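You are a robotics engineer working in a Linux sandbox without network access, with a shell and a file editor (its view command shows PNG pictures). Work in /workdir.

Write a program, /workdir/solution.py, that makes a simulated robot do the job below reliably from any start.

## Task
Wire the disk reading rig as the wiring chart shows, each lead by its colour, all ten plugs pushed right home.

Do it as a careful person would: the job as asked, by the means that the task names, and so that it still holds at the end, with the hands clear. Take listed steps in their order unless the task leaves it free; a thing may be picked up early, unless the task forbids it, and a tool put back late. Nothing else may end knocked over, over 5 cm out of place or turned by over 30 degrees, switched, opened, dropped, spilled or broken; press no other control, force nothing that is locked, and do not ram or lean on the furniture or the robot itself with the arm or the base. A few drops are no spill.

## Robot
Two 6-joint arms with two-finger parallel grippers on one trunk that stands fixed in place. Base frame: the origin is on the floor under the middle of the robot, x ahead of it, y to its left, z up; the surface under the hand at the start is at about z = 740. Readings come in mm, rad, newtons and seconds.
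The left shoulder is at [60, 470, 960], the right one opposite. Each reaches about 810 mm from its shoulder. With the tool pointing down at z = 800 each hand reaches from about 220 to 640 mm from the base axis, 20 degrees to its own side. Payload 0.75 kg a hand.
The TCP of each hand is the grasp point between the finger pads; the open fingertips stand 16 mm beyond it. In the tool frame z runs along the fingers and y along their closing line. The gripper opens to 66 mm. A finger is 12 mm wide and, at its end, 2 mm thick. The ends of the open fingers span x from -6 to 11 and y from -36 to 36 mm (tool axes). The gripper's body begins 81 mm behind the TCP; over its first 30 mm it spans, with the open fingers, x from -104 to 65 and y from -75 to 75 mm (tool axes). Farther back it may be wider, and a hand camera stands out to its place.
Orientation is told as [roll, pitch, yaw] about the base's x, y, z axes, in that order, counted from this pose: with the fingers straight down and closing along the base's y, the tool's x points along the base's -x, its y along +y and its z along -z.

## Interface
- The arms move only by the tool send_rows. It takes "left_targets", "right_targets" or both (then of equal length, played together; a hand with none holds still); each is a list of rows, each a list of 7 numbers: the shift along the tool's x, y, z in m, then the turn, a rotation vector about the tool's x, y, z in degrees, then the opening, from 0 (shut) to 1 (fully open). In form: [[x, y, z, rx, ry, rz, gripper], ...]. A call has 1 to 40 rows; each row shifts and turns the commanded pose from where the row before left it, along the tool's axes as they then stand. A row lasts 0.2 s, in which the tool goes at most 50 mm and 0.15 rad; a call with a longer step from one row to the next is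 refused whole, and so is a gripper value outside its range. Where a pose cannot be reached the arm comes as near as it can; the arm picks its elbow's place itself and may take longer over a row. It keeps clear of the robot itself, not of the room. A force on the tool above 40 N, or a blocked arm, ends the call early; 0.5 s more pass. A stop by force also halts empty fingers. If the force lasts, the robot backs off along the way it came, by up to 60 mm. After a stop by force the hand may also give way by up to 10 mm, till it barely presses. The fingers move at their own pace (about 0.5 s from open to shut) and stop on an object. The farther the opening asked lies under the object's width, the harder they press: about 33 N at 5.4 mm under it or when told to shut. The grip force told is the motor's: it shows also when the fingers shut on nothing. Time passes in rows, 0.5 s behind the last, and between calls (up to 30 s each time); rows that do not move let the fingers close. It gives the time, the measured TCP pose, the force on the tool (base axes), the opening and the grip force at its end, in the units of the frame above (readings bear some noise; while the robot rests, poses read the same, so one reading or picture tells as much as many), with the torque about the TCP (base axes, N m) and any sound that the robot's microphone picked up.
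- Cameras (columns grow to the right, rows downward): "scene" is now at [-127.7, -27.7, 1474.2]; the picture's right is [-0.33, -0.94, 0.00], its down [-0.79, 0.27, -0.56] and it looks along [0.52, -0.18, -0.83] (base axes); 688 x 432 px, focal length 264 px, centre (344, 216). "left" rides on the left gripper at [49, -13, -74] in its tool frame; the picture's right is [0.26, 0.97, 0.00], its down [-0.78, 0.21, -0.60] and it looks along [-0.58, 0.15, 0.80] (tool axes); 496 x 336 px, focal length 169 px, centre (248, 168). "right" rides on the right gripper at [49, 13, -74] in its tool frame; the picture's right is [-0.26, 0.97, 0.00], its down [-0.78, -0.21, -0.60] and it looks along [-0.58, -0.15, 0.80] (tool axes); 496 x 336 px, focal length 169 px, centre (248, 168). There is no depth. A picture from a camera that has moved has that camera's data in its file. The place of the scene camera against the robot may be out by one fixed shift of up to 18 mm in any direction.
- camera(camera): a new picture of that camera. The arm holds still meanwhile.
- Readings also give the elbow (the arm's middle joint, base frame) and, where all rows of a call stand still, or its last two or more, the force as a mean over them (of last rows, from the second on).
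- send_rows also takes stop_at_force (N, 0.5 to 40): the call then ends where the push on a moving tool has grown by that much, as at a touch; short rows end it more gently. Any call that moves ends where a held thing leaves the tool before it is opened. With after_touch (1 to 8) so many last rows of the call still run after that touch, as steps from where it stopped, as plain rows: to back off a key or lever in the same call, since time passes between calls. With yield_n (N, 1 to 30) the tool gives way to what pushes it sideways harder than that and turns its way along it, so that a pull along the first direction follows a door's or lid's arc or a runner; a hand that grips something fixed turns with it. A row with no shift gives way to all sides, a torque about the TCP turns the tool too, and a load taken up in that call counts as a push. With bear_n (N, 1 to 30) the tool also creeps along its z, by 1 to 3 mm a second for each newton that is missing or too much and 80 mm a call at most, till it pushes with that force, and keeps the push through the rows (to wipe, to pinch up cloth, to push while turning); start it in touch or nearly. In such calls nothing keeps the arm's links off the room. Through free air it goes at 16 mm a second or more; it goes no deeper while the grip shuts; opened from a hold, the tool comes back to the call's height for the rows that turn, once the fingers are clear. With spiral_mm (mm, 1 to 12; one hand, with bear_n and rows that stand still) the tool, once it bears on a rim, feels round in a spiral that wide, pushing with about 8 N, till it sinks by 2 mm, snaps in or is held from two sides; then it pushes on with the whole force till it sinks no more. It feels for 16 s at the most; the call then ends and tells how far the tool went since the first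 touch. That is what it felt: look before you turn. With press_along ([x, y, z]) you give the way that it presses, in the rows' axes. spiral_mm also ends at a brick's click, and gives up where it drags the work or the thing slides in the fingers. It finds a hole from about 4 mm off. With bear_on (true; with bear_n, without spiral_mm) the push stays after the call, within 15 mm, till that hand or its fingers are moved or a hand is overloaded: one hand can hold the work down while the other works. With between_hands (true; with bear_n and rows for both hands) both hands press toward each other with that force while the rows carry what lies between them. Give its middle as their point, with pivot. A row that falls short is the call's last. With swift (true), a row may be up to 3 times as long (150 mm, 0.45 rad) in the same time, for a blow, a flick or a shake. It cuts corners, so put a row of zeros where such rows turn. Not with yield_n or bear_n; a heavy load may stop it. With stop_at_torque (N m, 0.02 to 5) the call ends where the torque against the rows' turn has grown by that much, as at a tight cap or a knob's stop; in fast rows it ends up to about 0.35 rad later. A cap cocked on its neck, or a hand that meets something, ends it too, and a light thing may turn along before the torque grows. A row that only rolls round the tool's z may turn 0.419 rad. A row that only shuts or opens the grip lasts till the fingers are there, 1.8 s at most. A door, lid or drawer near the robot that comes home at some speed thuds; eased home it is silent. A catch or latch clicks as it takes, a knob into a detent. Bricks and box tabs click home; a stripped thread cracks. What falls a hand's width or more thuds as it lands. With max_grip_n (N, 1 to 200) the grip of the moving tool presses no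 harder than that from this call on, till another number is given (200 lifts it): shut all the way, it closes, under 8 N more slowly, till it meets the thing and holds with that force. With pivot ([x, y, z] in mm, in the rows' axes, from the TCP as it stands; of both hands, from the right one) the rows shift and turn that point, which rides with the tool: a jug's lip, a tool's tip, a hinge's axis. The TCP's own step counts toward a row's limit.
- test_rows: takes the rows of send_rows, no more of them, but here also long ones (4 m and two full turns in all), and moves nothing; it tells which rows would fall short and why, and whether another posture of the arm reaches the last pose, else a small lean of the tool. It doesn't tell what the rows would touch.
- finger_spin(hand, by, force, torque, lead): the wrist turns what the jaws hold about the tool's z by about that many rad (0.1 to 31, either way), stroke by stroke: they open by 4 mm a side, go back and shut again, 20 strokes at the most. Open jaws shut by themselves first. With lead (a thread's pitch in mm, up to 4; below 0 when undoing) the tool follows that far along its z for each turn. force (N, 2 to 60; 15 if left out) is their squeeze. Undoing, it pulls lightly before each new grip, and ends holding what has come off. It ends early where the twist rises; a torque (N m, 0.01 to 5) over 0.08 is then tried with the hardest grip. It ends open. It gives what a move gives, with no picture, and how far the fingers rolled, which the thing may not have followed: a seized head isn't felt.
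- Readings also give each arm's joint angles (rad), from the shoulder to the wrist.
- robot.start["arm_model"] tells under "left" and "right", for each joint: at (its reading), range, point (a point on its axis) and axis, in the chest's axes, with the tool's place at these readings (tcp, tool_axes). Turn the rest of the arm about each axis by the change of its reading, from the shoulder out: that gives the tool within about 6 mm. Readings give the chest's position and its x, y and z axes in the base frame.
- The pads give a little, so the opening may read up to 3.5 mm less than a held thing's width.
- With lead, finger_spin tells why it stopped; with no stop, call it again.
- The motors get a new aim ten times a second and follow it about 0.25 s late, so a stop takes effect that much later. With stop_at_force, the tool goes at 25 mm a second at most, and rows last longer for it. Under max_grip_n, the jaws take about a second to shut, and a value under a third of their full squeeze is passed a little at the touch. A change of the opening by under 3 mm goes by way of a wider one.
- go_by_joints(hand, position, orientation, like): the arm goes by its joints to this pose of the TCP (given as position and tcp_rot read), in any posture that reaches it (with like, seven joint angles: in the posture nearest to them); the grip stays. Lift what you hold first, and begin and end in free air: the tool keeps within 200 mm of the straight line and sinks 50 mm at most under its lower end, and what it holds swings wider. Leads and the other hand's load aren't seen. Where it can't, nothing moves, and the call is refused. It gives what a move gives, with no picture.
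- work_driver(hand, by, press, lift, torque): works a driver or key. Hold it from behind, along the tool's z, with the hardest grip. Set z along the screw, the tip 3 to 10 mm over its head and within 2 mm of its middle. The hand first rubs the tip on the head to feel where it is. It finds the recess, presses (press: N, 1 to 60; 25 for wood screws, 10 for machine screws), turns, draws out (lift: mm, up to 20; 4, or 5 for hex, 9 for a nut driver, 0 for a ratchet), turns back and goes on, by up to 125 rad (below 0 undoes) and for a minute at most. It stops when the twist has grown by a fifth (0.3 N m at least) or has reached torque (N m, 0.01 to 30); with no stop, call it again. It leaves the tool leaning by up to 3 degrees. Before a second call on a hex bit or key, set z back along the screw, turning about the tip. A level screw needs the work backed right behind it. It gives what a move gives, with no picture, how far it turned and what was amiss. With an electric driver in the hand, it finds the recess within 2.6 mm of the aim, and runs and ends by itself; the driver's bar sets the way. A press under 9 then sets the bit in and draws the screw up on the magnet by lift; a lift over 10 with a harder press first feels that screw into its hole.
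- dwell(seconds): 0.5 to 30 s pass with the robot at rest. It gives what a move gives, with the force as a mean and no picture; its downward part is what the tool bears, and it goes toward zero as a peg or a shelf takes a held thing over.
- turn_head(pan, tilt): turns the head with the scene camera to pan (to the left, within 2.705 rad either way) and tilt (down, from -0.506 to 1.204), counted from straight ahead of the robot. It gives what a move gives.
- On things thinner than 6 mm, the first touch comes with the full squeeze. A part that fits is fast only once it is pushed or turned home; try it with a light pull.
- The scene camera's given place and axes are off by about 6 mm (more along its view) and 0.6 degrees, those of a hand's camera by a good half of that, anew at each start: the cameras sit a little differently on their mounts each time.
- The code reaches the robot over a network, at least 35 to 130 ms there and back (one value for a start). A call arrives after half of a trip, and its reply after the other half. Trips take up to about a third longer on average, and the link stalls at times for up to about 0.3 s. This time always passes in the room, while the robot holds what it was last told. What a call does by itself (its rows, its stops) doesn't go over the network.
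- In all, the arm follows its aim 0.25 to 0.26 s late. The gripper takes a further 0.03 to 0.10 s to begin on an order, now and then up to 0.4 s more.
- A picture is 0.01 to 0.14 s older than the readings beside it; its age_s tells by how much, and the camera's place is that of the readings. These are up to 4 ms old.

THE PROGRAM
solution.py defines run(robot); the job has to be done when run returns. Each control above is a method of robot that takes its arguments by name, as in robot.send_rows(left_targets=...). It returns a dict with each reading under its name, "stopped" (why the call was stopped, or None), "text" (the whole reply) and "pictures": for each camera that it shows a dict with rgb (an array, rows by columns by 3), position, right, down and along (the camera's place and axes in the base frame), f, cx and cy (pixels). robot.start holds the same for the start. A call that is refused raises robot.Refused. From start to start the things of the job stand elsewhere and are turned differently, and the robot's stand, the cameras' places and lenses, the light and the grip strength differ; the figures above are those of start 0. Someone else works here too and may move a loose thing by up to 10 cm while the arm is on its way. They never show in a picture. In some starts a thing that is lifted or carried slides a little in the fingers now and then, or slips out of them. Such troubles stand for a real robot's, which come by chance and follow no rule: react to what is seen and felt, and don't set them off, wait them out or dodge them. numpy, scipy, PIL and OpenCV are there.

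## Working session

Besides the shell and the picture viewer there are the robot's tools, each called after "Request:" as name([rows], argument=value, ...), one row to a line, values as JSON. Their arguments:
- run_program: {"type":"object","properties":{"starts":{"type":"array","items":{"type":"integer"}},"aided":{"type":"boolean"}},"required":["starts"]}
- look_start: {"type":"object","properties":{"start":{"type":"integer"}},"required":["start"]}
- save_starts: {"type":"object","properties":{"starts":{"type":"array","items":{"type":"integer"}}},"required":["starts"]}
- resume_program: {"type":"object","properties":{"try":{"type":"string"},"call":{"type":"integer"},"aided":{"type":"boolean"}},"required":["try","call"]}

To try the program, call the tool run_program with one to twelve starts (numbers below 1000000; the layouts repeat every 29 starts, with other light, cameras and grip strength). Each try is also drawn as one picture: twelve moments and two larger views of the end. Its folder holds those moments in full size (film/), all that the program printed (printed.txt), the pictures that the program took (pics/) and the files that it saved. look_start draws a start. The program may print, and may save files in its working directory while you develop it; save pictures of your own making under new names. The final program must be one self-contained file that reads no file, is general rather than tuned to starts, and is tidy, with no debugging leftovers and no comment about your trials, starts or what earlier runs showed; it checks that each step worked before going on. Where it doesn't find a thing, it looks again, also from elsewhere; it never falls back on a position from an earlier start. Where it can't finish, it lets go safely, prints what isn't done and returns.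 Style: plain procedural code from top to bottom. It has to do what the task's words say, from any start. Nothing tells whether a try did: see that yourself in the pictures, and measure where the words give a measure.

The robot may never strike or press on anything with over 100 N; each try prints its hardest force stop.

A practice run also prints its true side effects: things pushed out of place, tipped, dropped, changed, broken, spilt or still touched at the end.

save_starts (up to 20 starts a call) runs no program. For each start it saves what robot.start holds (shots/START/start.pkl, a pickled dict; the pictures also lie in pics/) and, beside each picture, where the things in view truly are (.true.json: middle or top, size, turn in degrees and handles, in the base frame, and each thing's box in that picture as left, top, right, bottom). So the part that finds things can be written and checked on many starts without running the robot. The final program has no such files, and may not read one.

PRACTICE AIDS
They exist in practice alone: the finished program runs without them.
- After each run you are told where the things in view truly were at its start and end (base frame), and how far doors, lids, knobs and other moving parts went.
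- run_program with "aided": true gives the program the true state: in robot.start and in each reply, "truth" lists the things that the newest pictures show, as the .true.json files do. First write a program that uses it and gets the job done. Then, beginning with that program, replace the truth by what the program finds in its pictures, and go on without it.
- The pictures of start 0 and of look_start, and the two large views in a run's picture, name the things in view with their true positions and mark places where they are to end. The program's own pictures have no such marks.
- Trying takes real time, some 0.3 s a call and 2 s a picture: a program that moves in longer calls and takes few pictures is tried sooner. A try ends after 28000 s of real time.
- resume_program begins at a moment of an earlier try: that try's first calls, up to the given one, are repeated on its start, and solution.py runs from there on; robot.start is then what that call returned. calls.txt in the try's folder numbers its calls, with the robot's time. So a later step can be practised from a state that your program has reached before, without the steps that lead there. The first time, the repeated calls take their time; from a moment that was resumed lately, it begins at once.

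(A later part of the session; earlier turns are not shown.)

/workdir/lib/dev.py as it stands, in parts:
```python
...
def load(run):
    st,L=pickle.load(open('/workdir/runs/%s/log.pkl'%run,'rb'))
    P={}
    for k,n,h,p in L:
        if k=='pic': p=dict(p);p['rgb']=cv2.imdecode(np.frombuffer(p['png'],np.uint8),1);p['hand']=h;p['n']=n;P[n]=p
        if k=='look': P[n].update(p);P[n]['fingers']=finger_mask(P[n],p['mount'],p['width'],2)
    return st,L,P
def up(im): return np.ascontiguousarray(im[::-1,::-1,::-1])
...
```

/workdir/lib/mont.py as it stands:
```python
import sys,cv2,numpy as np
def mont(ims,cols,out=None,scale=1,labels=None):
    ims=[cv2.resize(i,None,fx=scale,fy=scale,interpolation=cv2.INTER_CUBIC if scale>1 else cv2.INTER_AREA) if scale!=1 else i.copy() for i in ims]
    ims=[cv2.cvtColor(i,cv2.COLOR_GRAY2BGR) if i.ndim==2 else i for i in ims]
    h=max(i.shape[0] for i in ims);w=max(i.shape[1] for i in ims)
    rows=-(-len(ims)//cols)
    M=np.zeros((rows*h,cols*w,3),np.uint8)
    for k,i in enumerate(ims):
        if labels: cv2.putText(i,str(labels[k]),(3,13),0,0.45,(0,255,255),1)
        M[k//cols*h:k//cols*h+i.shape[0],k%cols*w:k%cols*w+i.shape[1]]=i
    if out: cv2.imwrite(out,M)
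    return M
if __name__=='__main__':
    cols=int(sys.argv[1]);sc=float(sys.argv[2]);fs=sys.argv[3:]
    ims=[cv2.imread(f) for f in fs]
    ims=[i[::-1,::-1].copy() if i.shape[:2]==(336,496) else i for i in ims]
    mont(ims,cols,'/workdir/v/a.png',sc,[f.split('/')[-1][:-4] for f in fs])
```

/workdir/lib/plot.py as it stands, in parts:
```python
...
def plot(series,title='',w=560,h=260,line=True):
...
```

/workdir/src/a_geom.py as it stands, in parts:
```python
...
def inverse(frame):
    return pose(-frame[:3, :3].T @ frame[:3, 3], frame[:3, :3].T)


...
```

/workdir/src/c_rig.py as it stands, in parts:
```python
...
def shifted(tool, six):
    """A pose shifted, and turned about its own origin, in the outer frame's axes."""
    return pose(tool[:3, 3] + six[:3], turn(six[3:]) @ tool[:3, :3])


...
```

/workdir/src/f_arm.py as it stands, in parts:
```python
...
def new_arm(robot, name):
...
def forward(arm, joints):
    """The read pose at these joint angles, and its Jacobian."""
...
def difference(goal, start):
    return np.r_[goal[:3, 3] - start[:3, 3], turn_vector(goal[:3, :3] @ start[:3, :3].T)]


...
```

```bash
cd /workdir; grep -v look runs/007_start1/trace.txt | sed "s/{'foot_top_z'[^}]*}//g; s/  */ /g" | cut -c1-230 | head -75
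```

```text
[5 5s] share 0.9447004608294931 [ 47.82 -14.42 -73.3 -31.04 -24.03 72.37]
[10 14s] share 0.9174311926605505 [ 46.4 12.07 -75.63 -25.47 -33.26 100.71]
[11 14s] rig [503. -24. 740. 0. 0. 0.] 0.9160296978950646
[15 22s] yellow [(array([-125.36, 262.9 , 6.46, 0.63, 0.11, 23.94]), np.float64(0.68)), (array([-103.97, 214.59, 6.47, -0.22, -0.01, 23.47]), np.float64(0.49))]
[17 26s] plug [-124.69 262.92 6.23 0.47 0.61 24.25] 1.0 0.9205175600739369 off [-2.65 -2.77 30.34 -0.24 -0.29 -0.43]
[19 27s] plug [-124.73 262.62 5.9 0.27 1.34 24.34] 1.0 0.9211009174311925 off [ 1.87 -2.13 9.87 -0.09 -1.23 0.23]
[21 29s] plug [-124.8 262.67 5.77 0.14 1.53 24.51] 1.0 0.9316081330868758 off [ 0.02 -1.05 1.92 -0.14 -0.24 0.04]
[22 30s] settle True [ 0.23 0.14 0.25 -0.99 1.13 -0.34]
[23 31s] width 12.9 25.7
[24 31s] held [ 0.1 0.31 0.13 -1.24 -1.05 0.23] 0.53 0.86 w 12.9 F [ 0.5 -0.8 0.7] plug [-124.88 262.91 6.16 -1.52 1.54 24.33]
[24 31s] TRUTH [([364.0, 244.0, 747.0], -66.0, 90, ), ([385.0, 196.0, 746.0], -66.0, 90, )]
[26 33s] held [ 0.92 0.46 -0.31 -0.17 -2.23 -0.02] 0.51 0.98 w 12.9 F [ 0.9 1. -4. ] plug [-121.53 261.38 49.47 -0.2 -1.19 24.36]
[26 33s] TRUTH [([367.0, 242.0, 790.0], -66.0, 92, ), ([385.0, 196.0, 746.0], -66.0, 90, )]
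[28 35s] held [ 1.22 0.66 -0.19 0.66 -3.73 0.24] 0.52 0.91 w 12.9 F [-4.3 2. 1.7] plug [-37.58 282.28 45.05 1.11 -1.92 0.46]
[28 35s] TRUTH [([450.0, 267.0, 785.0], -90.0, 91, ), ([393.0, 195.0, 746.0], -106.0, 90, )]
[30 37s] held [ 0.92 1.11 0.88 1.16 -6.39 0.55] 0.52 0.94 w 12.9 F [-4.4 1.8 -0.2] plug [-17.26 281.2 42.43 0.2 -2.84 0.19]
[30 37s] TRUTH [([470.0, 266.0, 782.0], -90.0, 89, ), ([398.0, 191.0, 746.0], -115.0, 90, )]
[36 43s] settle False
[37 43s] held [ 1.04 1.27 0.91 1.47 -7.09 0.78] 0.52 0.94 w 12.9 F [-2.5 2.8 -0.7] plug [-15.74 283.85 40. -0.16 -1.14 0.13]
[37 43s] TRUTH [([471.0, 268.0, 780.0], -91.0, 87, ), ([398.0, 190.0, 746.0], -117.0, 90, )]
[39 45s] held [ 1.01 1.03 0.9 1.2 -6.98 0.28] 0.51 0.93 w 12.9 F [-3. 1.9 -1.1] plug [-12.88 281.9 42.83 -0.61 -1.27 -0.34]
[39 45s] TRUTH [([474.0, 266.0, 783.0], -91.0, 87, ), ([399.0, 190.0, 746.0], -118.0, 90, )]
[41 46s] held [ 0.95 0.93 0.92 0.83 -6.88 0.11] 0.51 0.93 w 12.9 F [-8. 2.5 0.6] plug [-11.53 280.82 44.37 -1.09 -1.19 -0.49]
[41 46s] TRUTH [([476.0, 265.0, 785.0], -91.0, 87, ), ([399.0, 189.0, 746.0], -119.0, 90, )]
[43 48s] held [ 0.84 0.94 1.01 0.76 -6.8 0.2 ] 0.51 0.93 w 12.9 F [-13.6 4. 2.9] plug [-11.56 280.58 44.47 -1. -0.7 -0.37]
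[43 48s] TRUTH [([476.0, 265.0, 785.0], -91.0, 87, ), ([399.0, 189.0, 746.0], -119.0, 90, )]
[45 49s] held [ 0.93 1.09 0.97 0.85 -7.03 0.42] 0.51 0.94 w 12.9 F [-15.4 4.1 3.9] plug [-11.43 280.33 43.93 -0.71 -0.49 -0.28]
[45 49s] TRUTH [([476.0, 265.0, 784.0], -91.0, 87, ), ([399.0, 189.0, 746.0], -119.0, 90, )]
[47 50s] held [ 0.87 1.02 0.98 0.93 -6.73 0.36] 0.51 0.94 w 12.9 F [-22. 4.4 5.7] plug [-11.39 279.41 42.43 -0.78 -0.01 -0.26]
[47 50s] TRUTH [([476.0, 264.0, 783.0], -91.0, 86, ), ([399.0, 189.0, 746.0], -119.0, 90, )]
[49 52s] held [ 1.02 1.11 0.97 1.43 -7.16 0.44] 0.51 0.96 w 12.9 F [-25.3 5.2 7.2] plug [-11.24 278.95 41.5 -0.14 -0. -0.29]
[49 52s] TRUTH [([476.0, 263.0, 782.0], -91.0, 86, ), ([399.0, 189.0, 746.0], -119.0, 90, )]
[51 53s] held [ 0.56 1.43 1.47 0.87 -8.18 1. ] 0.53 0.95 w 12.9 F [-29.1 6.3 7.6] plug [-11.44 278.81 40.66 -0.54 -0.61 0.26]
[51 53s] TRUTH [([476.0, 263.0, 781.0], -91.0, 87, ), ([399.0, 189.0, 746.0], -119.0, 90, )]
[53 55s] TRUTH [([474.0, 256.0, 746.0], -104.0, 90, ), ([400.0, 189.0, 746.0], -119.0, 90, )]
[55 57s] TRUTH [([474.0, 256.0, 746.0], -104.0, 90, ), ([400.0, 189.0, 746.0], -119.0, 90, )]
[57 59s] blue [(array([-34.51, 94.9 , 5.06, -0.02, 0.23, 7.86]), np.float64(0.57)), (array([-42.06, 146.75, 5.05, 0.01, 0.21, 8.25]), np.float64(0.55))]
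[59 62s] plug [-41.43 146.82 4.7 0.22 0.82 8.36] 1.0 0.9855595667870035 off [ 1.12 -1.34 31.75 -0.13 -0.73 -0.19]
[61 64s] plug [-41.48 146.71 4.59 0.4 0.63 8.54] 1.0 0.9779816513761465 off [ 3.17 0.34 10.22 -0.02 -0.46 0.26]
[63 65s] plug [-41.19 146.78 4.61 0.66 0.08 8.62] 1.0 0.8716981132075471 off [ 2.11 1.11 0.75 -0.16 0.15 0.07]
[65 67s] settle True [ 1.15 0.45 0.78 -0.03 0.47 0.18]
[66 69s] width 15.8 25.3
[67 69s] held [-0.52 1.29 0.25 0.74 -3.91 1.1 ] 0.59 0.9 w 15.8 F [-1.5 2. -0.9] plug [-40.71 147.9 6.06 1.6 -3.2 9.62]
[67 69s] TRUTH [([444.0, 130.0, 745.0], -82.0, 90, ), ([451.0, 79.0, 745.0], -82.0, 90, )]
[69 70s] held [-0.44 0.64 0.1 0. -3.39 -0.18] 0.58 0.98 w 15.8 F [ 3.9 -3.9 -3.4] plug [-39.65 145.41 44.99 0.56 -3.26 8.38]
[69 70s] TRUTH [([444.0, 128.0, 784.0], -82.0, 91, ), ([451.0, 79.0, 745.0], -82.0, 90, )]
[71 72s] held [-0.21 0.74 0.11 -0.48 -3.98 -0.19] 0.58 0.96 w 15.8 F [ 2.9 -4.2 -2.9] plug [-33.5 159.39 43.32 -0.48 -0.71 0.48]
[71 72s] TRUTH [([450.0, 144.0, 783.0], -90.0, 87, ), ([451.0, 79.0, 745.0], -82.0, 90, )]
[73 74s] held [ 0.19 1.31 0.2 -0.53 -5.16 0.27] 0.57 0.95 w 15.8 F [-4. 4.7 0.7] plug [-11.76 157.32 40.66 -0.49 -1.48 0.32]
[73 74s] TRUTH [([472.0, 141.0, 781.0], -90.0, 87, ), ([452.0, 79.0, 745.0], -84.0, 90, )]
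[79 80s] settle False
[80 80s] held [ 0.18 1.05 0.25 -0.89 -5.4 -0.15] 0.57 0.95 w 15.8 F [-1.7 0.9 -0.7] plug [-12.13 157.3 40.74 -0.94 0.1 -0.68]
[80 80s] TRUTH [([471.0, 142.0, 781.0], -91.0, 85, ), ([452.0, 79.0, 745.0], -85.0, 90, )]
[82 81s] held [ 0.42 1.32 0.06 -0.54 -5.51 0.15] 0.58 0.95 w 15.8 F [-3.3 3.2 -1.1] plug [ -9.39 157.71 42.03 -0.71 -0.13 -0.4 ]
[82 81s] TRUTH [([474.0, 142.0, 783.0], -91.0, 85, ), ([452.0, 79.0, 745.0], -86.0, 90, )]
[84 83s] held [-0.13 1.37 0.11 -0.28 -4.49 0.5 ] 0.57 0.92 w 15.8 F [-5.9 4.6 0.5] plug [ -7.06 156.84 44.83 -0.63 0.77 -0.01]
[84 83s] TRUTH [([477.0, 141.0, 786.0], -91.0, 85, ), ([452.0, 79.0, 745.0], -86.0, 90, )]
[86 84s] held [-0.61 1.46 0.37 0.2 -4.11 0.88] 0.58 0.9 w 15.8 F [-10.4 6.1 1.6] plug [ -7.46 156.09 45.87 -0.14 1.36 0.31]
[86 84s] TRUTH [([477.0, 140.0, 786.0], -91.0, 85, ), ([452.0, 79.0, 745.0], -87.0, 90, )]
[88 86s] held [-0.89 1.49 0.56 0.31 -3.97 1.03] 0.58 0.91 w 15.8 F [-15. 7.1 3. ] plug [ -7.65 155.36 45.86 0.07 1.86 0.56]
[88 86s] TRUTH [([477.0, 139.0, 786.0], -91.0, 85, ), ([452.0, 79.0, 745.0], -87.0, 90, )]
[90 87s] held [-1.15 1.33 0.32 0.88 -2.84 0.96] 0.58 0.93 w 15.8 F [-19. 7.9 4.1] plug [ -7.88 154.15 44.81 0.67 3.18 0.37]
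[90 87s] TRUTH [([477.0, 138.0, 785.0], -91.0, 85, ), ([452.0, 79.0, 745.0], -87.0, 90, )]
[92 88s] held [-1.39 1.5 0.21 1.08 -2.08 1.4 ] 0.59 0.95 w 15.8 F [-24.8 9.2 5.3] plug [ -8.02 152.65 42.72 1.07 4.42 0.78]
[92 88s] TRUTH [([477.0, 137.0, 783.0], -91.0, 84, ), ([452.0, 79.0, 745.0], -87.0, 90, )]
[94 90s] held [-1.5 2.01 0.21 0.85 -2.09 2.3 ] 0.59 0.94 w 15.8 F [-24.5 7.4 3.5] plug [ -8.14 151.89 41.36 0.95 4.68 1.64]
[94 90s] TRUTH [([477.0, 135.0, 782.0], -91.0, 84, ), ([452.0, 79.0, 745.0], -87.0, 90, )]
[96 91s] held [-1.09 1.26 0.01 1.17 -2.34 1.39] 0.59 0.93 w 15.8 F [-29.9 10.6 5.7] plug [ -7.71 150.2 40.4 1.41 4.81 0.88]
[96 91s] TRUTH [([477.0, 134.0, 782.0], -90.0, 84, ), ([452.0, 79.0, 745.0], -87.0, 90, )]
[98 93s] TRUTH [([475.0, 133.0, 745.0], -91.0, 90, ), ([452.0, 79.0, 745.0], -87.0, 90, )]
[100 95s] TRUTH [([475.0, 133.0, 745.0], -91.0, 90, ), ([452.0, 79.0, 745.0], -87.0, 90, )]
[106 103s] red [(array([ -86.51, -287.04, 5.93, 0.2 , -0.03, -2.68]), np.float64(0.74)), (array([ -89.39, -234.06, 5.91, -0.03, 0. , 3.02]), np.float64(0.69))]
[108 106s] plug [ -86.16 -286.75 5.92 -0.32 -0.18 -2.83] 1.0 0.9924528301886792 off [-4.03 3.58 31.18 1.32 0.81 0.71]
[110 108s] plug [ -86.19 -287.1 5.95 -0.93 -0.46 -2.58] 1.0 0.988888888888889 off [ 2.99 3.9 10.45 1.36 -0.23 -0.02]
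[112 109s] plug [ -86.19 -286.96 6.04 -1.01 -0.69 -2.35] 1.0 0.9887218045112782 off [-0.51 1.55 0.58 0.29 0.23 -0.06]
```

```bash
cd /workdir; grep -v look runs/007_start1/trace.txt | sed "s/{'foot_top_z'[^}]*}//g; s/  */ /g" | cut -c1-200 | tail -n +76 | grep -v "TRUTH" ; cat > t.py <<'E'
exec(open('lib/dev.py').read())
st,L,P=load('007_start1')
ns=[21,24,28,37,67,80]+[n for n in P if n>113][:6:2]+[n for n in P if n>157][:6:2]
mont([up(P[n]['rgb']) for n in ns],3,'v/a.png',labels=['%d %s'%(n,P[n]['located']) for n in ns])
print([n for n in P if not P[n].get('located',1)])
E
python3 t.py
```

```text
[113 110s] settle True [-0.56 0.03 0.01 0.58 0.72 0.03]
[114 112s] width 10.9 26.4
[115 112s] held [ 0.74 0. 0.54 -1. -1.07 0.06] 0.47 0.92 w 10.9 F [-0.5 -0.2 0.4] plug [ -85.89 -286.44 6.02 -1.42 -0.99 -2.49]
[117 113s] held [ 0.74 -0.16 0.58 -0.7 -1.7 0.01] 0.47 0.97 w 10.9 F [ 4.9 2.6 -2.6] plug [ -86.27 -287.25 47.84 -2.08 -2.26 -2.58]
[119 115s] held [ 0.79 -0.09 1.17 -1.17 -3.34 0.19] 0.46 0.97 w 10.9 F [-5.1 -1.5 1.4] plug [ -35.77 -296.23 43.65 -0.56 -1.18 -0.19]
[121 117s] held [ 1.1 -0.06 0.95 -1.58 -3.71 0.39] 0.46 0.93 w 10.9 F [-5.7 -1.6 1.5] plug [ -15.9 -295.28 40.07 -0.2 -0.4 0.28]
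[127 123s] settle True
[128 123s] held [ 1.32 -0.07 0.84 -2.1 -4.21 0.48] 0.45 0.92 w 10.9 F [ 1. -1. -1.4] plug [ -13.57 -297.46 40.47 0.45 -0.67 0.41]
[130 124s] held [ 1.43 -0.14 0.8 -2.32 -4.57 0.43] 0.46 0.95 w 10.9 F [-3.7 -1.9 -1. ] plug [ -13.29 -297.51 40.82 0.17 -0.92 0.33]
[132 126s] held [ 1.63 -0.17 0.65 -2.52 -4.55 0.39] 0.45 0.93 w 10.9 F [-4.3 -1.3 0.6] plug [ -9.49 -296.17 43.39 0.02 -1.25 0.53]
[134 127s] held [ 1.68 -0.11 0.61 -2.56 -4.6 0.48] 0.46 0.91 w 10.9 F [-8.2 -3. -0.1] plug [ -7.93 -295.74 44.22 0.04 -1.18 0.65]
[136 128s] held [ 1.67 -0.03 0.71 -2.57 -4.78 0.62] 0.46 0.95 w 10.9 F [-9.3 -2.4 0.2] plug [ -7.02 -296.15 42.52 -0.12 -0.96 0.77]
[138 130s] held [ 2. -0.16 0.13 -2.57 -4.12 0.55] 0.45 0.92 w 10.9 F [-11.7 -2.7 -0.6] plug [ -4.83 -296.88 40.93 -0.2 -0.02 0.58]
[140 131s] held [ 1.89 0.1 0.35 -2.32 -3.97 0.87] 0.45 0.89 w 10.9 F [-13.5 -5.1 2.4] plug [ -3.6 -296.63 41.07 0.04 0.2 0.84]
[142 133s] held [ 1.74 0.02 0.5 -1.94 -3.85 0.72] 0.46 0.91 w 10.9 F [-18.2 -4. 4.8] plug [ -2.73 -296.73 41.2 0.34 0.55 0.71]
[143 134s] REPLY None ['heard: snap']
[144 134s] held [ 1.35 0.05 0.44 -0.62 -2.54 0.6 ] 0.47 0.91 w 10.9 F [-16.6 -4.4 3.1] plug [ 0.56 -296.68 40.75 1.63 1.84 0.62]
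[150 142s] grey [(array([-47.23, 18.11, 6.13, -0.31, -0.08, 17.75]), np.float64(0.68)), (array([-29.53, -33.98, 6.15, -0.07, -0.02, 13.73]), np.float64(0.52))]
[152 145s] plug [-34.25 -31.2 5.94 -0.29 0.16 19.19] 1.0 0.8680926916221035 off [ 4.96 -5.11 26.46 -0.61 -0.64 -5.23]
[154 147s] plug [-34.16 -31.63 5.55 -0.56 0.66 18.82] 1.0 0.900749063670412 off [-0.18 -3.83 7.29 -0.26 -0.67 0.21]
[156 148s] plug [-33.81 -31.95 5.31 -1.19 0.66 18.08] 1.0 0.879182156133829 off [ 1.7 -0.71 2.14 0.26 -0.36 0.74]
[159 151s] settle True [ 0.6 -0.95 0.79 0.77 0.94 0.84]
[160 152s] width 19.8 26.2
[161 152s] held [-1.26 0.09 0.9 -0.82 0.2 -0.8 ] 0.63 0.84 w 19.8 F [-1.2 -2.1 -0.1] plug [-35.75 -32.93 6.23 -1.28 1.78 17.91]
[163 154s] held [-0.8 -0.34 1.74 -0.17 -2.57 -1.04] 0.61 0.98 w 19.8 F [ 0.5 -0.7 -2.5] plug [-34.61 -33. 44.78 -1.5 -1.77 17.07]
[165 156s] held [-0.71 -0.38 0.91 0.02 -1.03 -1.1 ] 0.61 0.97 w 19.8 F [ 3.7 5.2 -2. ] plug [ -33.24 -152.49 41.18 0.27 1.26 0.14]
[167 158s] held [-1.91 -0.09 1.65 0.48 -0.02 -1.06] 0.61 0.99 w 19.8 F [-4.3 -3.9 1. ] plug [ -13.45 -153.13 42.92 -0.04 0.66 0.52]
[173 164s] settle False
[174 164s] held [-2.15 0.22 1.92 0.8 -0.3 -0.66] 0.61 0.99 w 19.8 F [-0.7 0.9 -0.3] plug [ -13.42 -152.59 39.58 0.43 0.73 0.72]
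[176 166s] held [-2.67 0.06 2.06 0.5 0.55 -1.1 ] 0.61 0.97 w 19.8 F [-3.7 -3.1 -0.6] plug [ -12.04 -153.01 40.68 0.2 1.58 0.28]
[178 167s] held [-2.62 0.16 1.99 0.24 0.65 -0.83] 0.61 0.87 w 19.8 F [-7. -5.3 -1.4] plug [ -10.96 -152.73 41.15 0.17 1.8 0.45]
[180 168s] held [-2.58 0.18 1.87 -0.27 1.03 -0.92] 0.62 0.95 w 19.8 F [-9.1 -4.9 -1.8] plug [ -8.97 -152.13 40.93 -0.31 2.26 0.45]
[182 170s] held [-2.6 0.08 1.79 -0.43 1.22 -1.09] 0.62 0.93 w 19.8 F [-11.7 -5.4 0.1] plug [ -8.35 -152.35 40.84 -0.57 2.61 0.28]
[184 171s] held [-2.54 0.09 1.69 -0.23 0.3 -0.96] 0.63 0.93 w 19.8 F [-14.8 -8.3 1.8] plug [ -6.49 -152.58 40.76 -0.42 1.83 0.2 ]
[185 172s] REPLY None ['heard: snap']
[186 172s] held [-2.72 0.07 1.79 -0.71 -0.08 -0.89] 0.62 0.92 w 19.8 F [-15.1 -8.3 2.6] plug [ -3.04 -152.6 40.91 -1. 1.42 0.29]
[188 174s] held [-2.82 -0.17 1.78 -0.64 0.65 -1.39] 0.62 0.88 w 19.8 F [-19.1 -9.8 4.2] plug [ -2.02 -152.8 40.91 -0.84 2.34 -0.5 ]
[190 175s] held [-3.08 -0.31 1.88 -0.4 0.88 -1.69] 0.62 0.83 w 19.8 F [-23.4 -12.3 7.2] plug [ -2.2 -152.86 40.99 -0.64 2.8 -1.01]
[196 184s] real 317 cpu 30
[]
```

View /workdir/v/a.png

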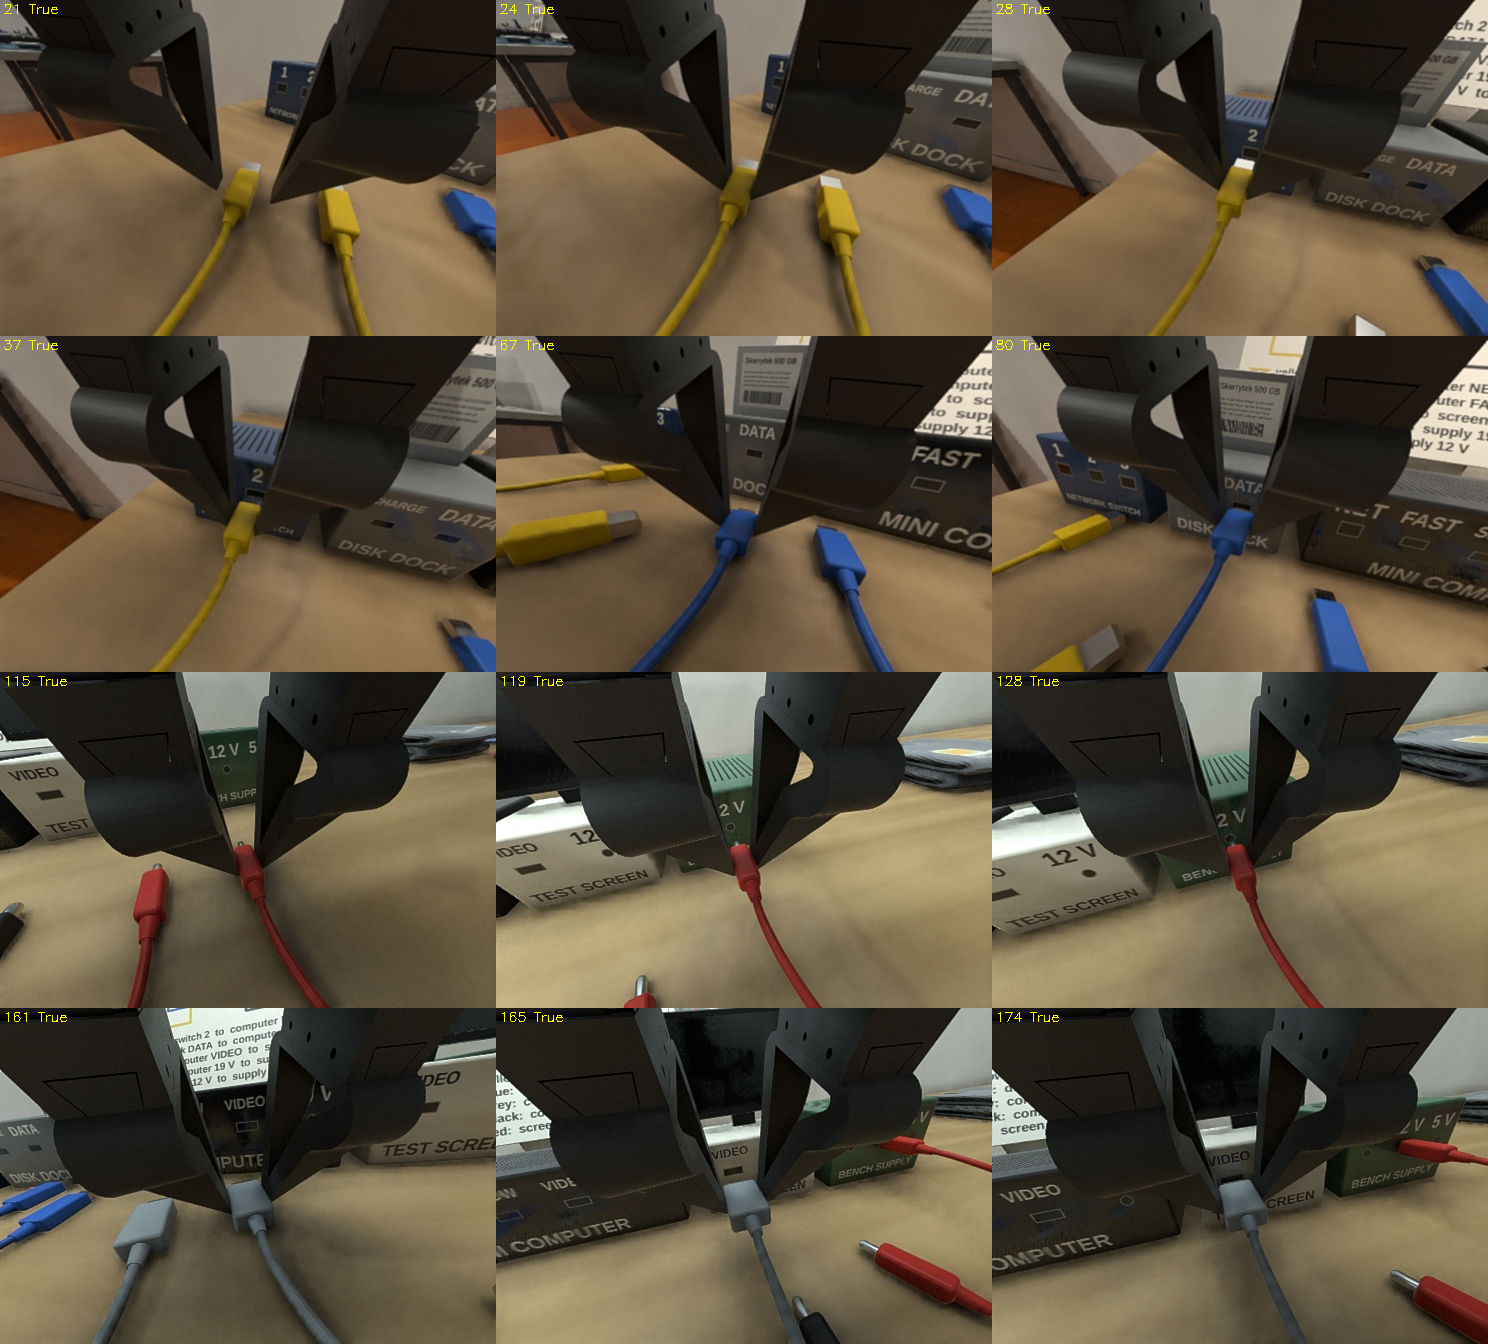

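```bash
cd /workdir; cat lib/plot.py | head -30; cat > t.py <<'E'
exec(open('lib/dev.py').read())
st,L,P=load('007_start1')
np.set_printoptions(precision=1,linewidth=200)
last={}
for k,n,h,p in L:
    if k=='send':
        if h in last and (24<n<44 or 68<n<84 or 115<n<132 or 162<n<178): print(n,h[0],'dq',' '.join('%6.1f'%x for x in 1000*(p['joints']-last[h]['joints'])),'  gap',' '.join('%6.1f'%x for x in 1000*(p['aimed']-p['joints'])),' daim',' '.join('%6.1f'%x for x in 1000*(p['aimed']-last[h]['aimed'])),p['force'])
        last[h]=p
for k,n,h,p in L:
    if k=='send' and n in(36,79,127,173): print(p['joints'].round(2).tolist())
for k,n,h,p in L:
    if k=='send_rows' and n==143: print(p)
E
python3 t.py
```

```text
import numpy as np,cv2
COL=[(200,0,0),(0,0,220),(0,150,0),(0,140,220),(160,0,160),(120,120,0),(0,0,0)]
def plot(series,title='',w=560,h=260,line=True):
    im=np.full((h,w,3),255,np.uint8)
    S=[(np.arange(len(s)),np.array(s)) if not isinstance(s,tuple) else (np.array(s[0]),np.array(s[1])) for s in series]
    X=np.concatenate([s[0] for s in S]);Y=np.concatenate([s[1] for s in S])
    x0,x1,y0,y1=X.min(),X.max()+1e-9,Y.min(),Y.max()+1e-9
    f=lambda x,y:(int(45+(x-x0)/(x1-x0)*(w-55)),int(h-20-(y-y0)/(y1-y0)*(h-40)))
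    def ticks(a,b):
        s=10**np.floor(np.log10((b-a)/3));s*=[k for k in(1,2,5,10) if (b-a)/(s*k)<9][0]
        return np.arange(np.ceil(a/s)*s,b,s)
    for t in ticks(y0,y1): cv2.line(im,f(x0,t),f(x1,t),(220,)*3);cv2.putText(im,'%.4g'%round(t,6),(2,f(x0,t)[1]+4),0,.35,(0,0,0))
    for t in ticks(x0,x1): cv2.line(im,f(t,y0),f(t,y1),(220,)*3);cv2.putText(im,'%.4g'%round(t,6),(f(t,y0)[0]-8,h-5),0,.35,(0,0,0))
    for (x,y),c in zip(S,COL*9):
        P=np.array([f(a,b) for a,b in zip(x,y)],np.int32)
        if line: cv2.polylines(im,[P],False,c,1,cv2.LINE_AA)
        for p in P: cv2.circle(im,tuple(map(int,p)),2 if not line else 1,c,-1)
    cv2.putText(im,title,(50,13),0,.45,(0,0,0))
    return im
25 l dq   15.3 -112.1   -4.7   27.8  103.3  -35.9   gap    2.7  -17.0  -11.4    5.4   11.6   -2.1  daim   20.1 -122.0  -16.8   37.6  118.3  -44.0 [ 0.9  1.  -4. ]
27 l dq -242.6   77.4 -123.5  162.3 -143.6 -784.8   gap   -6.6   14.9   -6.6   -4.0   -7.5    1.0  daim -251.9  109.4 -118.7  152.9 -162.7 -781.7 [-4.3  2.   1.7]
29 l dq  -42.5   50.8  -90.2  117.2   33.6 -148.5   gap   -5.6   15.0  -10.0   -9.4    6.5    5.6  daim  -41.5   51.0  -93.6  111.8   47.6 -143.9 [-4.4  1.8 -0.2]
31 l dq  -18.4   14.7  -38.4   92.1   50.4  -98.5   gap   -4.5   16.3  -13.4  -15.0    9.8   10.3  daim  -17.3   16.0  -41.8   86.5   53.6  -93.7 [-4.7  2.3  1.5]
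32 l dq   -4.4   -0.0   18.0   -2.9  -20.6    4.2   gap   -2.0   -5.2    3.0  -16.5   -0.3    9.9  daim   -2.0  -21.6   34.4   -4.4  -30.6    3.7 [ 3.2 -1.8 -0.8]
33 l dq    5.0    0.1   -9.7  -12.0    6.6   10.8   gap    0.1   -5.4  -10.3  -11.7    5.4    4.7  daim    7.1   -0.0  -22.9   -7.2   12.3    5.6 [-1.7  1.9 -1.4]
34 l dq   -1.6   -0.3   -1.7    4.5    3.0   -9.2   gap   -7.9   -5.0   -1.5    1.7    4.4   -4.0  daim   -9.5    0.1    7.1   17.9    1.9  -17.9 [ 1.6 -1.3 -0.9]
35 l dq   -5.2   -0.4    5.0    0.8   -7.6   -3.5   gap   -3.2   -4.8    4.2  -17.6   -0.5   13.5  daim   -0.5   -0.3   10.7  -18.5  -12.5   14.0 [ 3.3 -2.1 -0.9]
36 l dq    1.5    0.2   -1.1    0.1    4.6    1.4   gap    1.1   -5.5   -2.2   -9.3   -2.2   11.6  daim    5.8   -0.4   -7.5    8.4    2.9   -0.5 [-2.5  2.8 -0.7]
38 l dq   -0.1   -0.4  -12.4    2.8    8.6   -1.6   gap   -2.1    1.2   -1.9   -9.7   -5.6    7.4  daim   -3.4    6.3  -12.0    2.4    5.3   -5.7 [-3.   1.9 -1.1]
40 l dq    0.3    0.8   -7.3    3.8    5.2   -3.4   gap   -5.7    6.9   -6.8  -11.2   -5.5    5.1  daim   -3.3    6.4  -12.1    2.3    5.3   -5.6 [-8.   2.5  0.6]
42 l dq    0.0    3.4   -8.4    4.4   12.2   -4.6   gap   -9.0    9.8  -10.5  -13.3  -12.3    4.2  daim   -3.3    6.4  -12.2    2.3    5.4   -5.5 [-13.6   4.    2.9]
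70 l dq  -69.4  -42.9   68.0   91.2 -114.3 -242.5   gap   -3.5  -26.5    8.1    3.0   -5.7   -8.0  daim  -77.9  -39.9   61.9   99.2 -119.0 -255.3 [ 2.9 -4.2 -2.9]
72 l dq  -33.2   46.3  -84.7   50.3   17.0  -93.1   gap   -2.9   13.0   -3.6    0.6    3.5    0.9  daim  -32.6   85.8  -96.5   47.9   26.2  -84.2 [-4.   4.7  0.7]
74 l dq   -3.1    1.3   -3.1   19.0    6.9  -29.1   gap   -3.5   -6.6   -0.2   -6.8   -2.6    7.6  daim   -3.7  -18.2    0.3   11.6    0.9  -22.4 [-2.5  3.1 -1.9]
75 l dq   -0.1   -0.0   -2.0   -5.7   -1.0    5.6   gap    3.9   -5.2   -1.3  -16.0    1.7   12.4  daim    7.3    1.3   -3.1  -15.0    3.3   10.5 [-1.9  2.6 -1. ]
76 l dq    0.4   -0.1   -4.2   -3.0   10.9    3.1   gap   -4.7   -5.2    0.9    6.5   -4.2   -5.6  daim   -8.3   -0.0   -2.0   19.6    5.0  -14.9 [-1.9  1.9 -0.4]
77 l dq   -8.1    0.3   -3.1   34.7   -1.8  -34.2   gap   -0.9   -5.6   -0.2   -4.3   -2.0    4.0  daim   -4.3   -0.1   -4.2   23.9    0.4  -24.6 [-1.5  0.7 -0.3]
78 l dq    1.8    0.2   -3.4    3.3    0.5   -4.6   gap    3.4   -5.5    0.1    0.6   -0.7   -0.1  daim    6.2    0.3   -3.1    8.2    1.8   -8.6 [-2.4  3.2 -1.1]
79 l dq   -2.7   -1.6    1.4   17.9   -0.7  -18.2   gap   -1.6   -3.7   -4.7   -2.0    5.2    2.9  daim   -7.7    0.2   -3.4   15.4    5.2  -15.2 [-1.7  0.9 -0.7]
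81 l dq   -4.2    0.3   -6.1    4.8    0.3   -7.5   gap   -1.8    1.7   -9.8   -2.5    8.2    1.3  daim   -4.5    5.7  -11.2    4.3    3.2   -9.0 [-3.3  3.2 -1.1]
83 l dq   -3.5    1.2  -11.6    5.8    4.3   -8.9   gap   -2.7    6.3   -9.5   -4.1    7.2    1.3  daim   -4.4    5.8  -11.3    4.3    3.3   -8.9 [-5.9  4.6  0.5]
116 r dq   11.1 -126.1   -0.1  162.9  112.3 -171.8   gap    0.1  -23.4   11.4   -6.7   -3.0    0.5  daim   12.3 -142.6   11.1  181.4  110.2 -193.1 [ 4.9  2.6 -2.6]
118 r dq -134.5   94.8 -166.6  294.7   19.5 -437.4   gap   -4.7   13.5   -8.5  -14.1   -0.3    8.0  daim -139.3  131.7 -186.5  287.3   22.3 -429.9 [-5.1 -1.5  1.4]
120 r dq  -31.6   51.3  -88.6   92.7   39.4 -117.4   gap   -5.5   13.0  -10.1  -11.3    6.2    7.6  daim  -32.5   50.7  -90.2   95.5   45.9 -117.8 [-5.7 -1.6  1.5]
122 r dq  -12.6   -0.5    0.6   46.8  -12.7  -47.2   gap   -5.4   -6.5   -1.1   -8.3    1.3    3.2  daim  -12.5  -20.0    9.6   49.9  -17.6  -51.5 [ 3.  1. -1.]
123 r dq   -4.1   -0.3    0.6    9.4    7.5   -7.0   gap   -3.4   -6.7   -1.1  -15.6    2.5    7.0  daim   -2.2   -0.5    0.6    2.1    8.8   -3.3 [-0.4 -0.7 -1.2]
124 r dq    3.8    0.7   -2.2   -3.8   -0.5   -1.9   gap    0.5   -7.7    1.7  -16.1   -3.6    7.6  daim    7.7   -0.3    0.6   -4.3   -6.6   -1.3 [ 1.7  0.7 -0.6]
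125 r dq   -1.3   -0.6    0.1   -5.9    3.5    1.2   gap   -4.8   -6.4   -0.6  -15.3   -3.4    9.9  daim   -6.6    0.7   -2.2   -5.1    3.7    3.5 [-2.  -0.2 -1.8]
126 r dq   -6.3    0.0   -0.0   18.8   -6.3  -11.3   gap   -1.9   -7.0   -0.5  -13.8    0.8    6.7  daim   -3.4   -0.6    0.1   20.2   -2.2  -14.6 [ 1.7  0.6 -0.6]
127 r dq    1.6   -0.0    0.2   -8.7    0.1    2.4   gap    3.0   -7.0   -0.7  -16.9    6.7   11.5  daim    6.4    0.0   -0.0  -11.7    6.1    7.2 [ 1.  -1.  -1.4]
129 r dq   -0.4    0.0   -2.6    2.9    4.2   -3.0   gap    0.4   -0.7  -10.1  -16.7    7.8    8.6  daim   -2.9    6.3  -11.9    3.1    5.3   -5.8 [-3.7 -1.9 -1. ]
131 r dq    0.1   -0.2  -11.3    0.3    5.4   -5.0   gap   -2.5    5.8  -10.8  -14.0    7.7    7.9  daim   -2.9    6.3  -12.0    3.0    5.3   -5.7 [-4.3 -1.3  0.6]
164 r dq -136.8 -174.8  349.4 -149.5  -91.6  333.1   gap   -3.5  -24.9    6.2   -3.0   -2.7   -1.3  daim -142.0 -166.4  361.1 -157.6  -93.7  332.0 [ 3.7  5.2 -2. ]
166 r dq  -23.9   33.2  -54.8  -32.3    6.4  -12.1   gap   -2.6   14.0   -9.9   -3.6    2.9   -2.0  daim  -22.9   72.1  -70.9  -32.9   12.1  -12.8 [-4.3 -3.9  1. ]
168 r dq    2.7    9.7   -6.9  -35.2   -2.3   37.0   gap    2.3   13.0   -6.2  -14.1   -8.3   15.0  daim    7.6    8.8   -3.2  -45.7  -13.4   54.0 [-4.2 -4.2  1.5]
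169 r dq   -4.5   -0.1    1.6   33.1   -5.6  -25.7   gap   -3.1   -6.4   -0.2    2.5   -2.9   -5.5  daim   -9.9  -19.6    7.6   49.7   -0.3  -46.2 [ 0.   1.2 -0.9]
170 r dq   -2.7    0.6   -1.8   -6.6    4.1    5.5   gap   -0.7   -7.2    3.2  -13.4    4.3   11.3  daim   -0.4   -0.1    1.6  -22.5   11.4   22.2 [ 2.4  1.7 -0.9]
171 r dq    2.3   -1.0    1.6    1.8    2.7   -3.7   gap    2.5   -5.6   -0.2    4.3    3.2   -6.3  daim    5.6    0.6   -1.8   19.5    1.6  -21.2 [ 2.4  1.  -1. ]
172 r dq    0.4   -0.3    1.0   -2.5   -1.2    5.4   gap   -2.7   -6.3    0.4   10.8   -7.5  -16.1  daim   -4.7   -1.0    1.6    4.0  -12.0   -4.4 [0.1 1.4 0. ]
173 r dq   -0.2    0.5   -0.8   18.7   -0.1  -23.4   gap   -3.6   -7.1    2.2   -4.5  -11.7    2.9  daim   -1.2   -0.3    1.0    3.4   -4.3   -4.4 [-0.7  0.9 -0.3]
175 r dq   -3.5    0.3   -5.7    6.7    2.2   -9.7   gap   -4.8   -2.2   -2.6   -4.3  -11.9    0.9  daim   -4.7    5.3  -10.5    6.9    2.1  -11.7 [-3.7 -3.1 -0.6]
177 r dq   -3.3   -0.0   -3.1   10.1   -2.4   -9.0   gap   -6.1    3.2  -10.1   -7.5   -7.3   -1.8  daim   -4.6    5.3  -10.6    6.9    2.1  -11.7 [-7.  -5.3 -1.4]
[0.49, 0.5, 1.83, -0.14, 0.61, 0.66]
[0.77, 0.65, 1.58, -0.48, 0.68, 1.18]
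[0.38, 0.44, 1.96, -0.11, 0.46, 0.51]
[0.75, 0.6, 1.74, -0.66, 0.54, 1.28]
{'stopped': None, 'text': "time_s: 134.2\nleft_position: [399.6, 330.7, 1049.0]\nleft_tcp_rot: [-0.005, -1.047, 0.005]\nleft_ft_force: [0.3, -1.2, -0.5]\nleft_wrist_torque: [0.04, 0.0, 0.02]\nleft_grip_width: 31.0\nleft_grip_force: 0.0\nleft_joint angles: [0.696, -0.398, 0.0, 2.346, -1.192, 0.641, 1.508]\nleft_elbow: [13.0, 509.8, 1260.1]\nright_position: [484.4, -315.9, 793.9]\nright_tcp_rot: [0.065, -0.258, -0.044]\nright_ft_force: [-16.6, -4.4, 3.1]\nright_wrist_torque: [-0.02, -0.08, -0.02]\nright_grip_width: 10.9\nright_grip_force: 25.7\nright_joint angles: [0.367, 0.471, 0.0, 1.892, -0.086, 0.518, 0.469]\nright_elbow: [237.2, -402.1, 1200.0]\nright joints allow a turn about the tool's z of: [2.618, -3.491]\nchest position: [-0.2, 0.1, 959.8]\nchest axes: [[1.0, 0.0, 0.0003], [0.0, 1.0, 0.0], [-0.0003, 0.0, 1.0]]\nhead pan, tilt: [0.18, 0.895]\nheard: snap", 'time_s': 134.2, 'left_position': [399.6, 330.7, 1049.0], 'left_tcp_rot': [-0.005, -1.047, 0.005], 'left_ft_force': [0.3, -1.2, -0.5], 'left_wrist_torque': [0.04, 0.0, 0.02], 'left_grip_width': 31.0, 'left_grip_force': 0.0, 'left_joint angles': [0.696, -0.398, 0.0, 2.346, -1.192, 0.641, 1.508], 'left_elbow': [13.0, 509.8, 1260.1], 'right_position': [484.4, -315.9, 793.9], 'right_tcp_rot': [0.065, -0.258, -0.044], 'right_ft_force': [-16.6, -4.4, 3.1], 'right_wrist_torque': [-0.02, -0.08, -0.02], 'right_grip_width': 10.9, 'right_grip_force': 25.7, 'right_joint angles': [0.367, 0.471, 0.0, 1.892, -0.086, 0.518, 0.469], 'right_elbow': [237.2, -402.1, 1200.0], "right joints allow a turn about the tool's z of": [2.618, -3.491], 'chest position': [-0.2, 0.1, 959.8], 'chest axes': [[1.0, 0.0, 0.0003], [0.0, 1.0, 0.0], [-0.0003, 0.0, 1.0]], 'head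 pan, tilt': [0.18, 0.895], 'heard': 'snap'}
```

```bash
cd /workdir; cat > t.py <<'E'
exec(open('lib/dev.py').read())
from scipy.optimize import least_squares
ims=[]
for run,hand in (('007_start1','left'),('007_start1','right'),('005_start7','left')):
    st,L=pickle.load(open('runs/%s/log.pkl'%run,'rb'))
    arm=new_arm(SimpleNamespace(start=st),hand);R={n:p for k,n,h,p in L if k=='send_rows'}
    S=[(p,R[n]) for k,n,h,p in L if k=='send' and h==hand]
    tau=np.array([forward(arm,p['joints'])[1].T@np.r_[np.array(r[hand+'_ft_force'])/1000,r[hand+'_wrist_torque']] for p,r in S])
    A0=arm.read
    Ji=[np.linalg.inv(forward(arm,p['joints'])[1]) for p,r in S]
    def gaps(x):
        W=shifted(A0,x)@inverse(A0)
        return np.array([p['aimed']-p['joints']+j@difference(W@p['aim'],p['aim']) for (p,r),j in zip(S,Ji)])
    def res(x): return ((gaps(x[:6]*[1,1,1,.001,.001,.001])+tau/x[6:])*1000).ravel()
    x=least_squares(res,np.r_[np.zeros(6),300,200,200,30,50,10],loss='soft_l1').x
    print(run,hand,'start rot',st[hand+'_tcp_rot'],'off',x[:6],'K',x[6:],'sd',res(x).reshape(-1,6).std(0))
    g=gaps(x[:6]*[1,1,1,.001,.001,.001])
    if hand=='left': ims+=[plot([(g[:,j]*1000,tau[:,j])],'j%d'%j,w=480,h=240,line=False) for j in range(6)]
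mont(ims,3,'v/a.png')
E
python3 t.py
```

```text
007_start1 left start rot [0.009, 0.009, 0.0] off [-0.35 -0.67  4.77 -8.9  -6.23 -0.42] K [    193.84     320.56     307.71      77.82     319.72 3465586.3 ] sd [ 3.43 12.64  4.42  5.97  6.41  4.89]
007_start1 right start rot [-0.008, 0.009, 0.001] off [-0.59  0.07  5.04 10.66 -6.79 -1.72] K [149.82 386.   271.93 114.09 699.92  25.12] sd [ 3.96 13.65  5.42  5.86  6.45  6.04]
005_start7 left start rot [0.012, 0.007, 0.0] off [ 0.35 -0.4   1.21 -4.04  2.57 -0.74] K [ 501.05   65.3   335.07  147.56 1012.57  365.45] sd [2.16 9.84 4.06 4.41 4.43 4.41]
```

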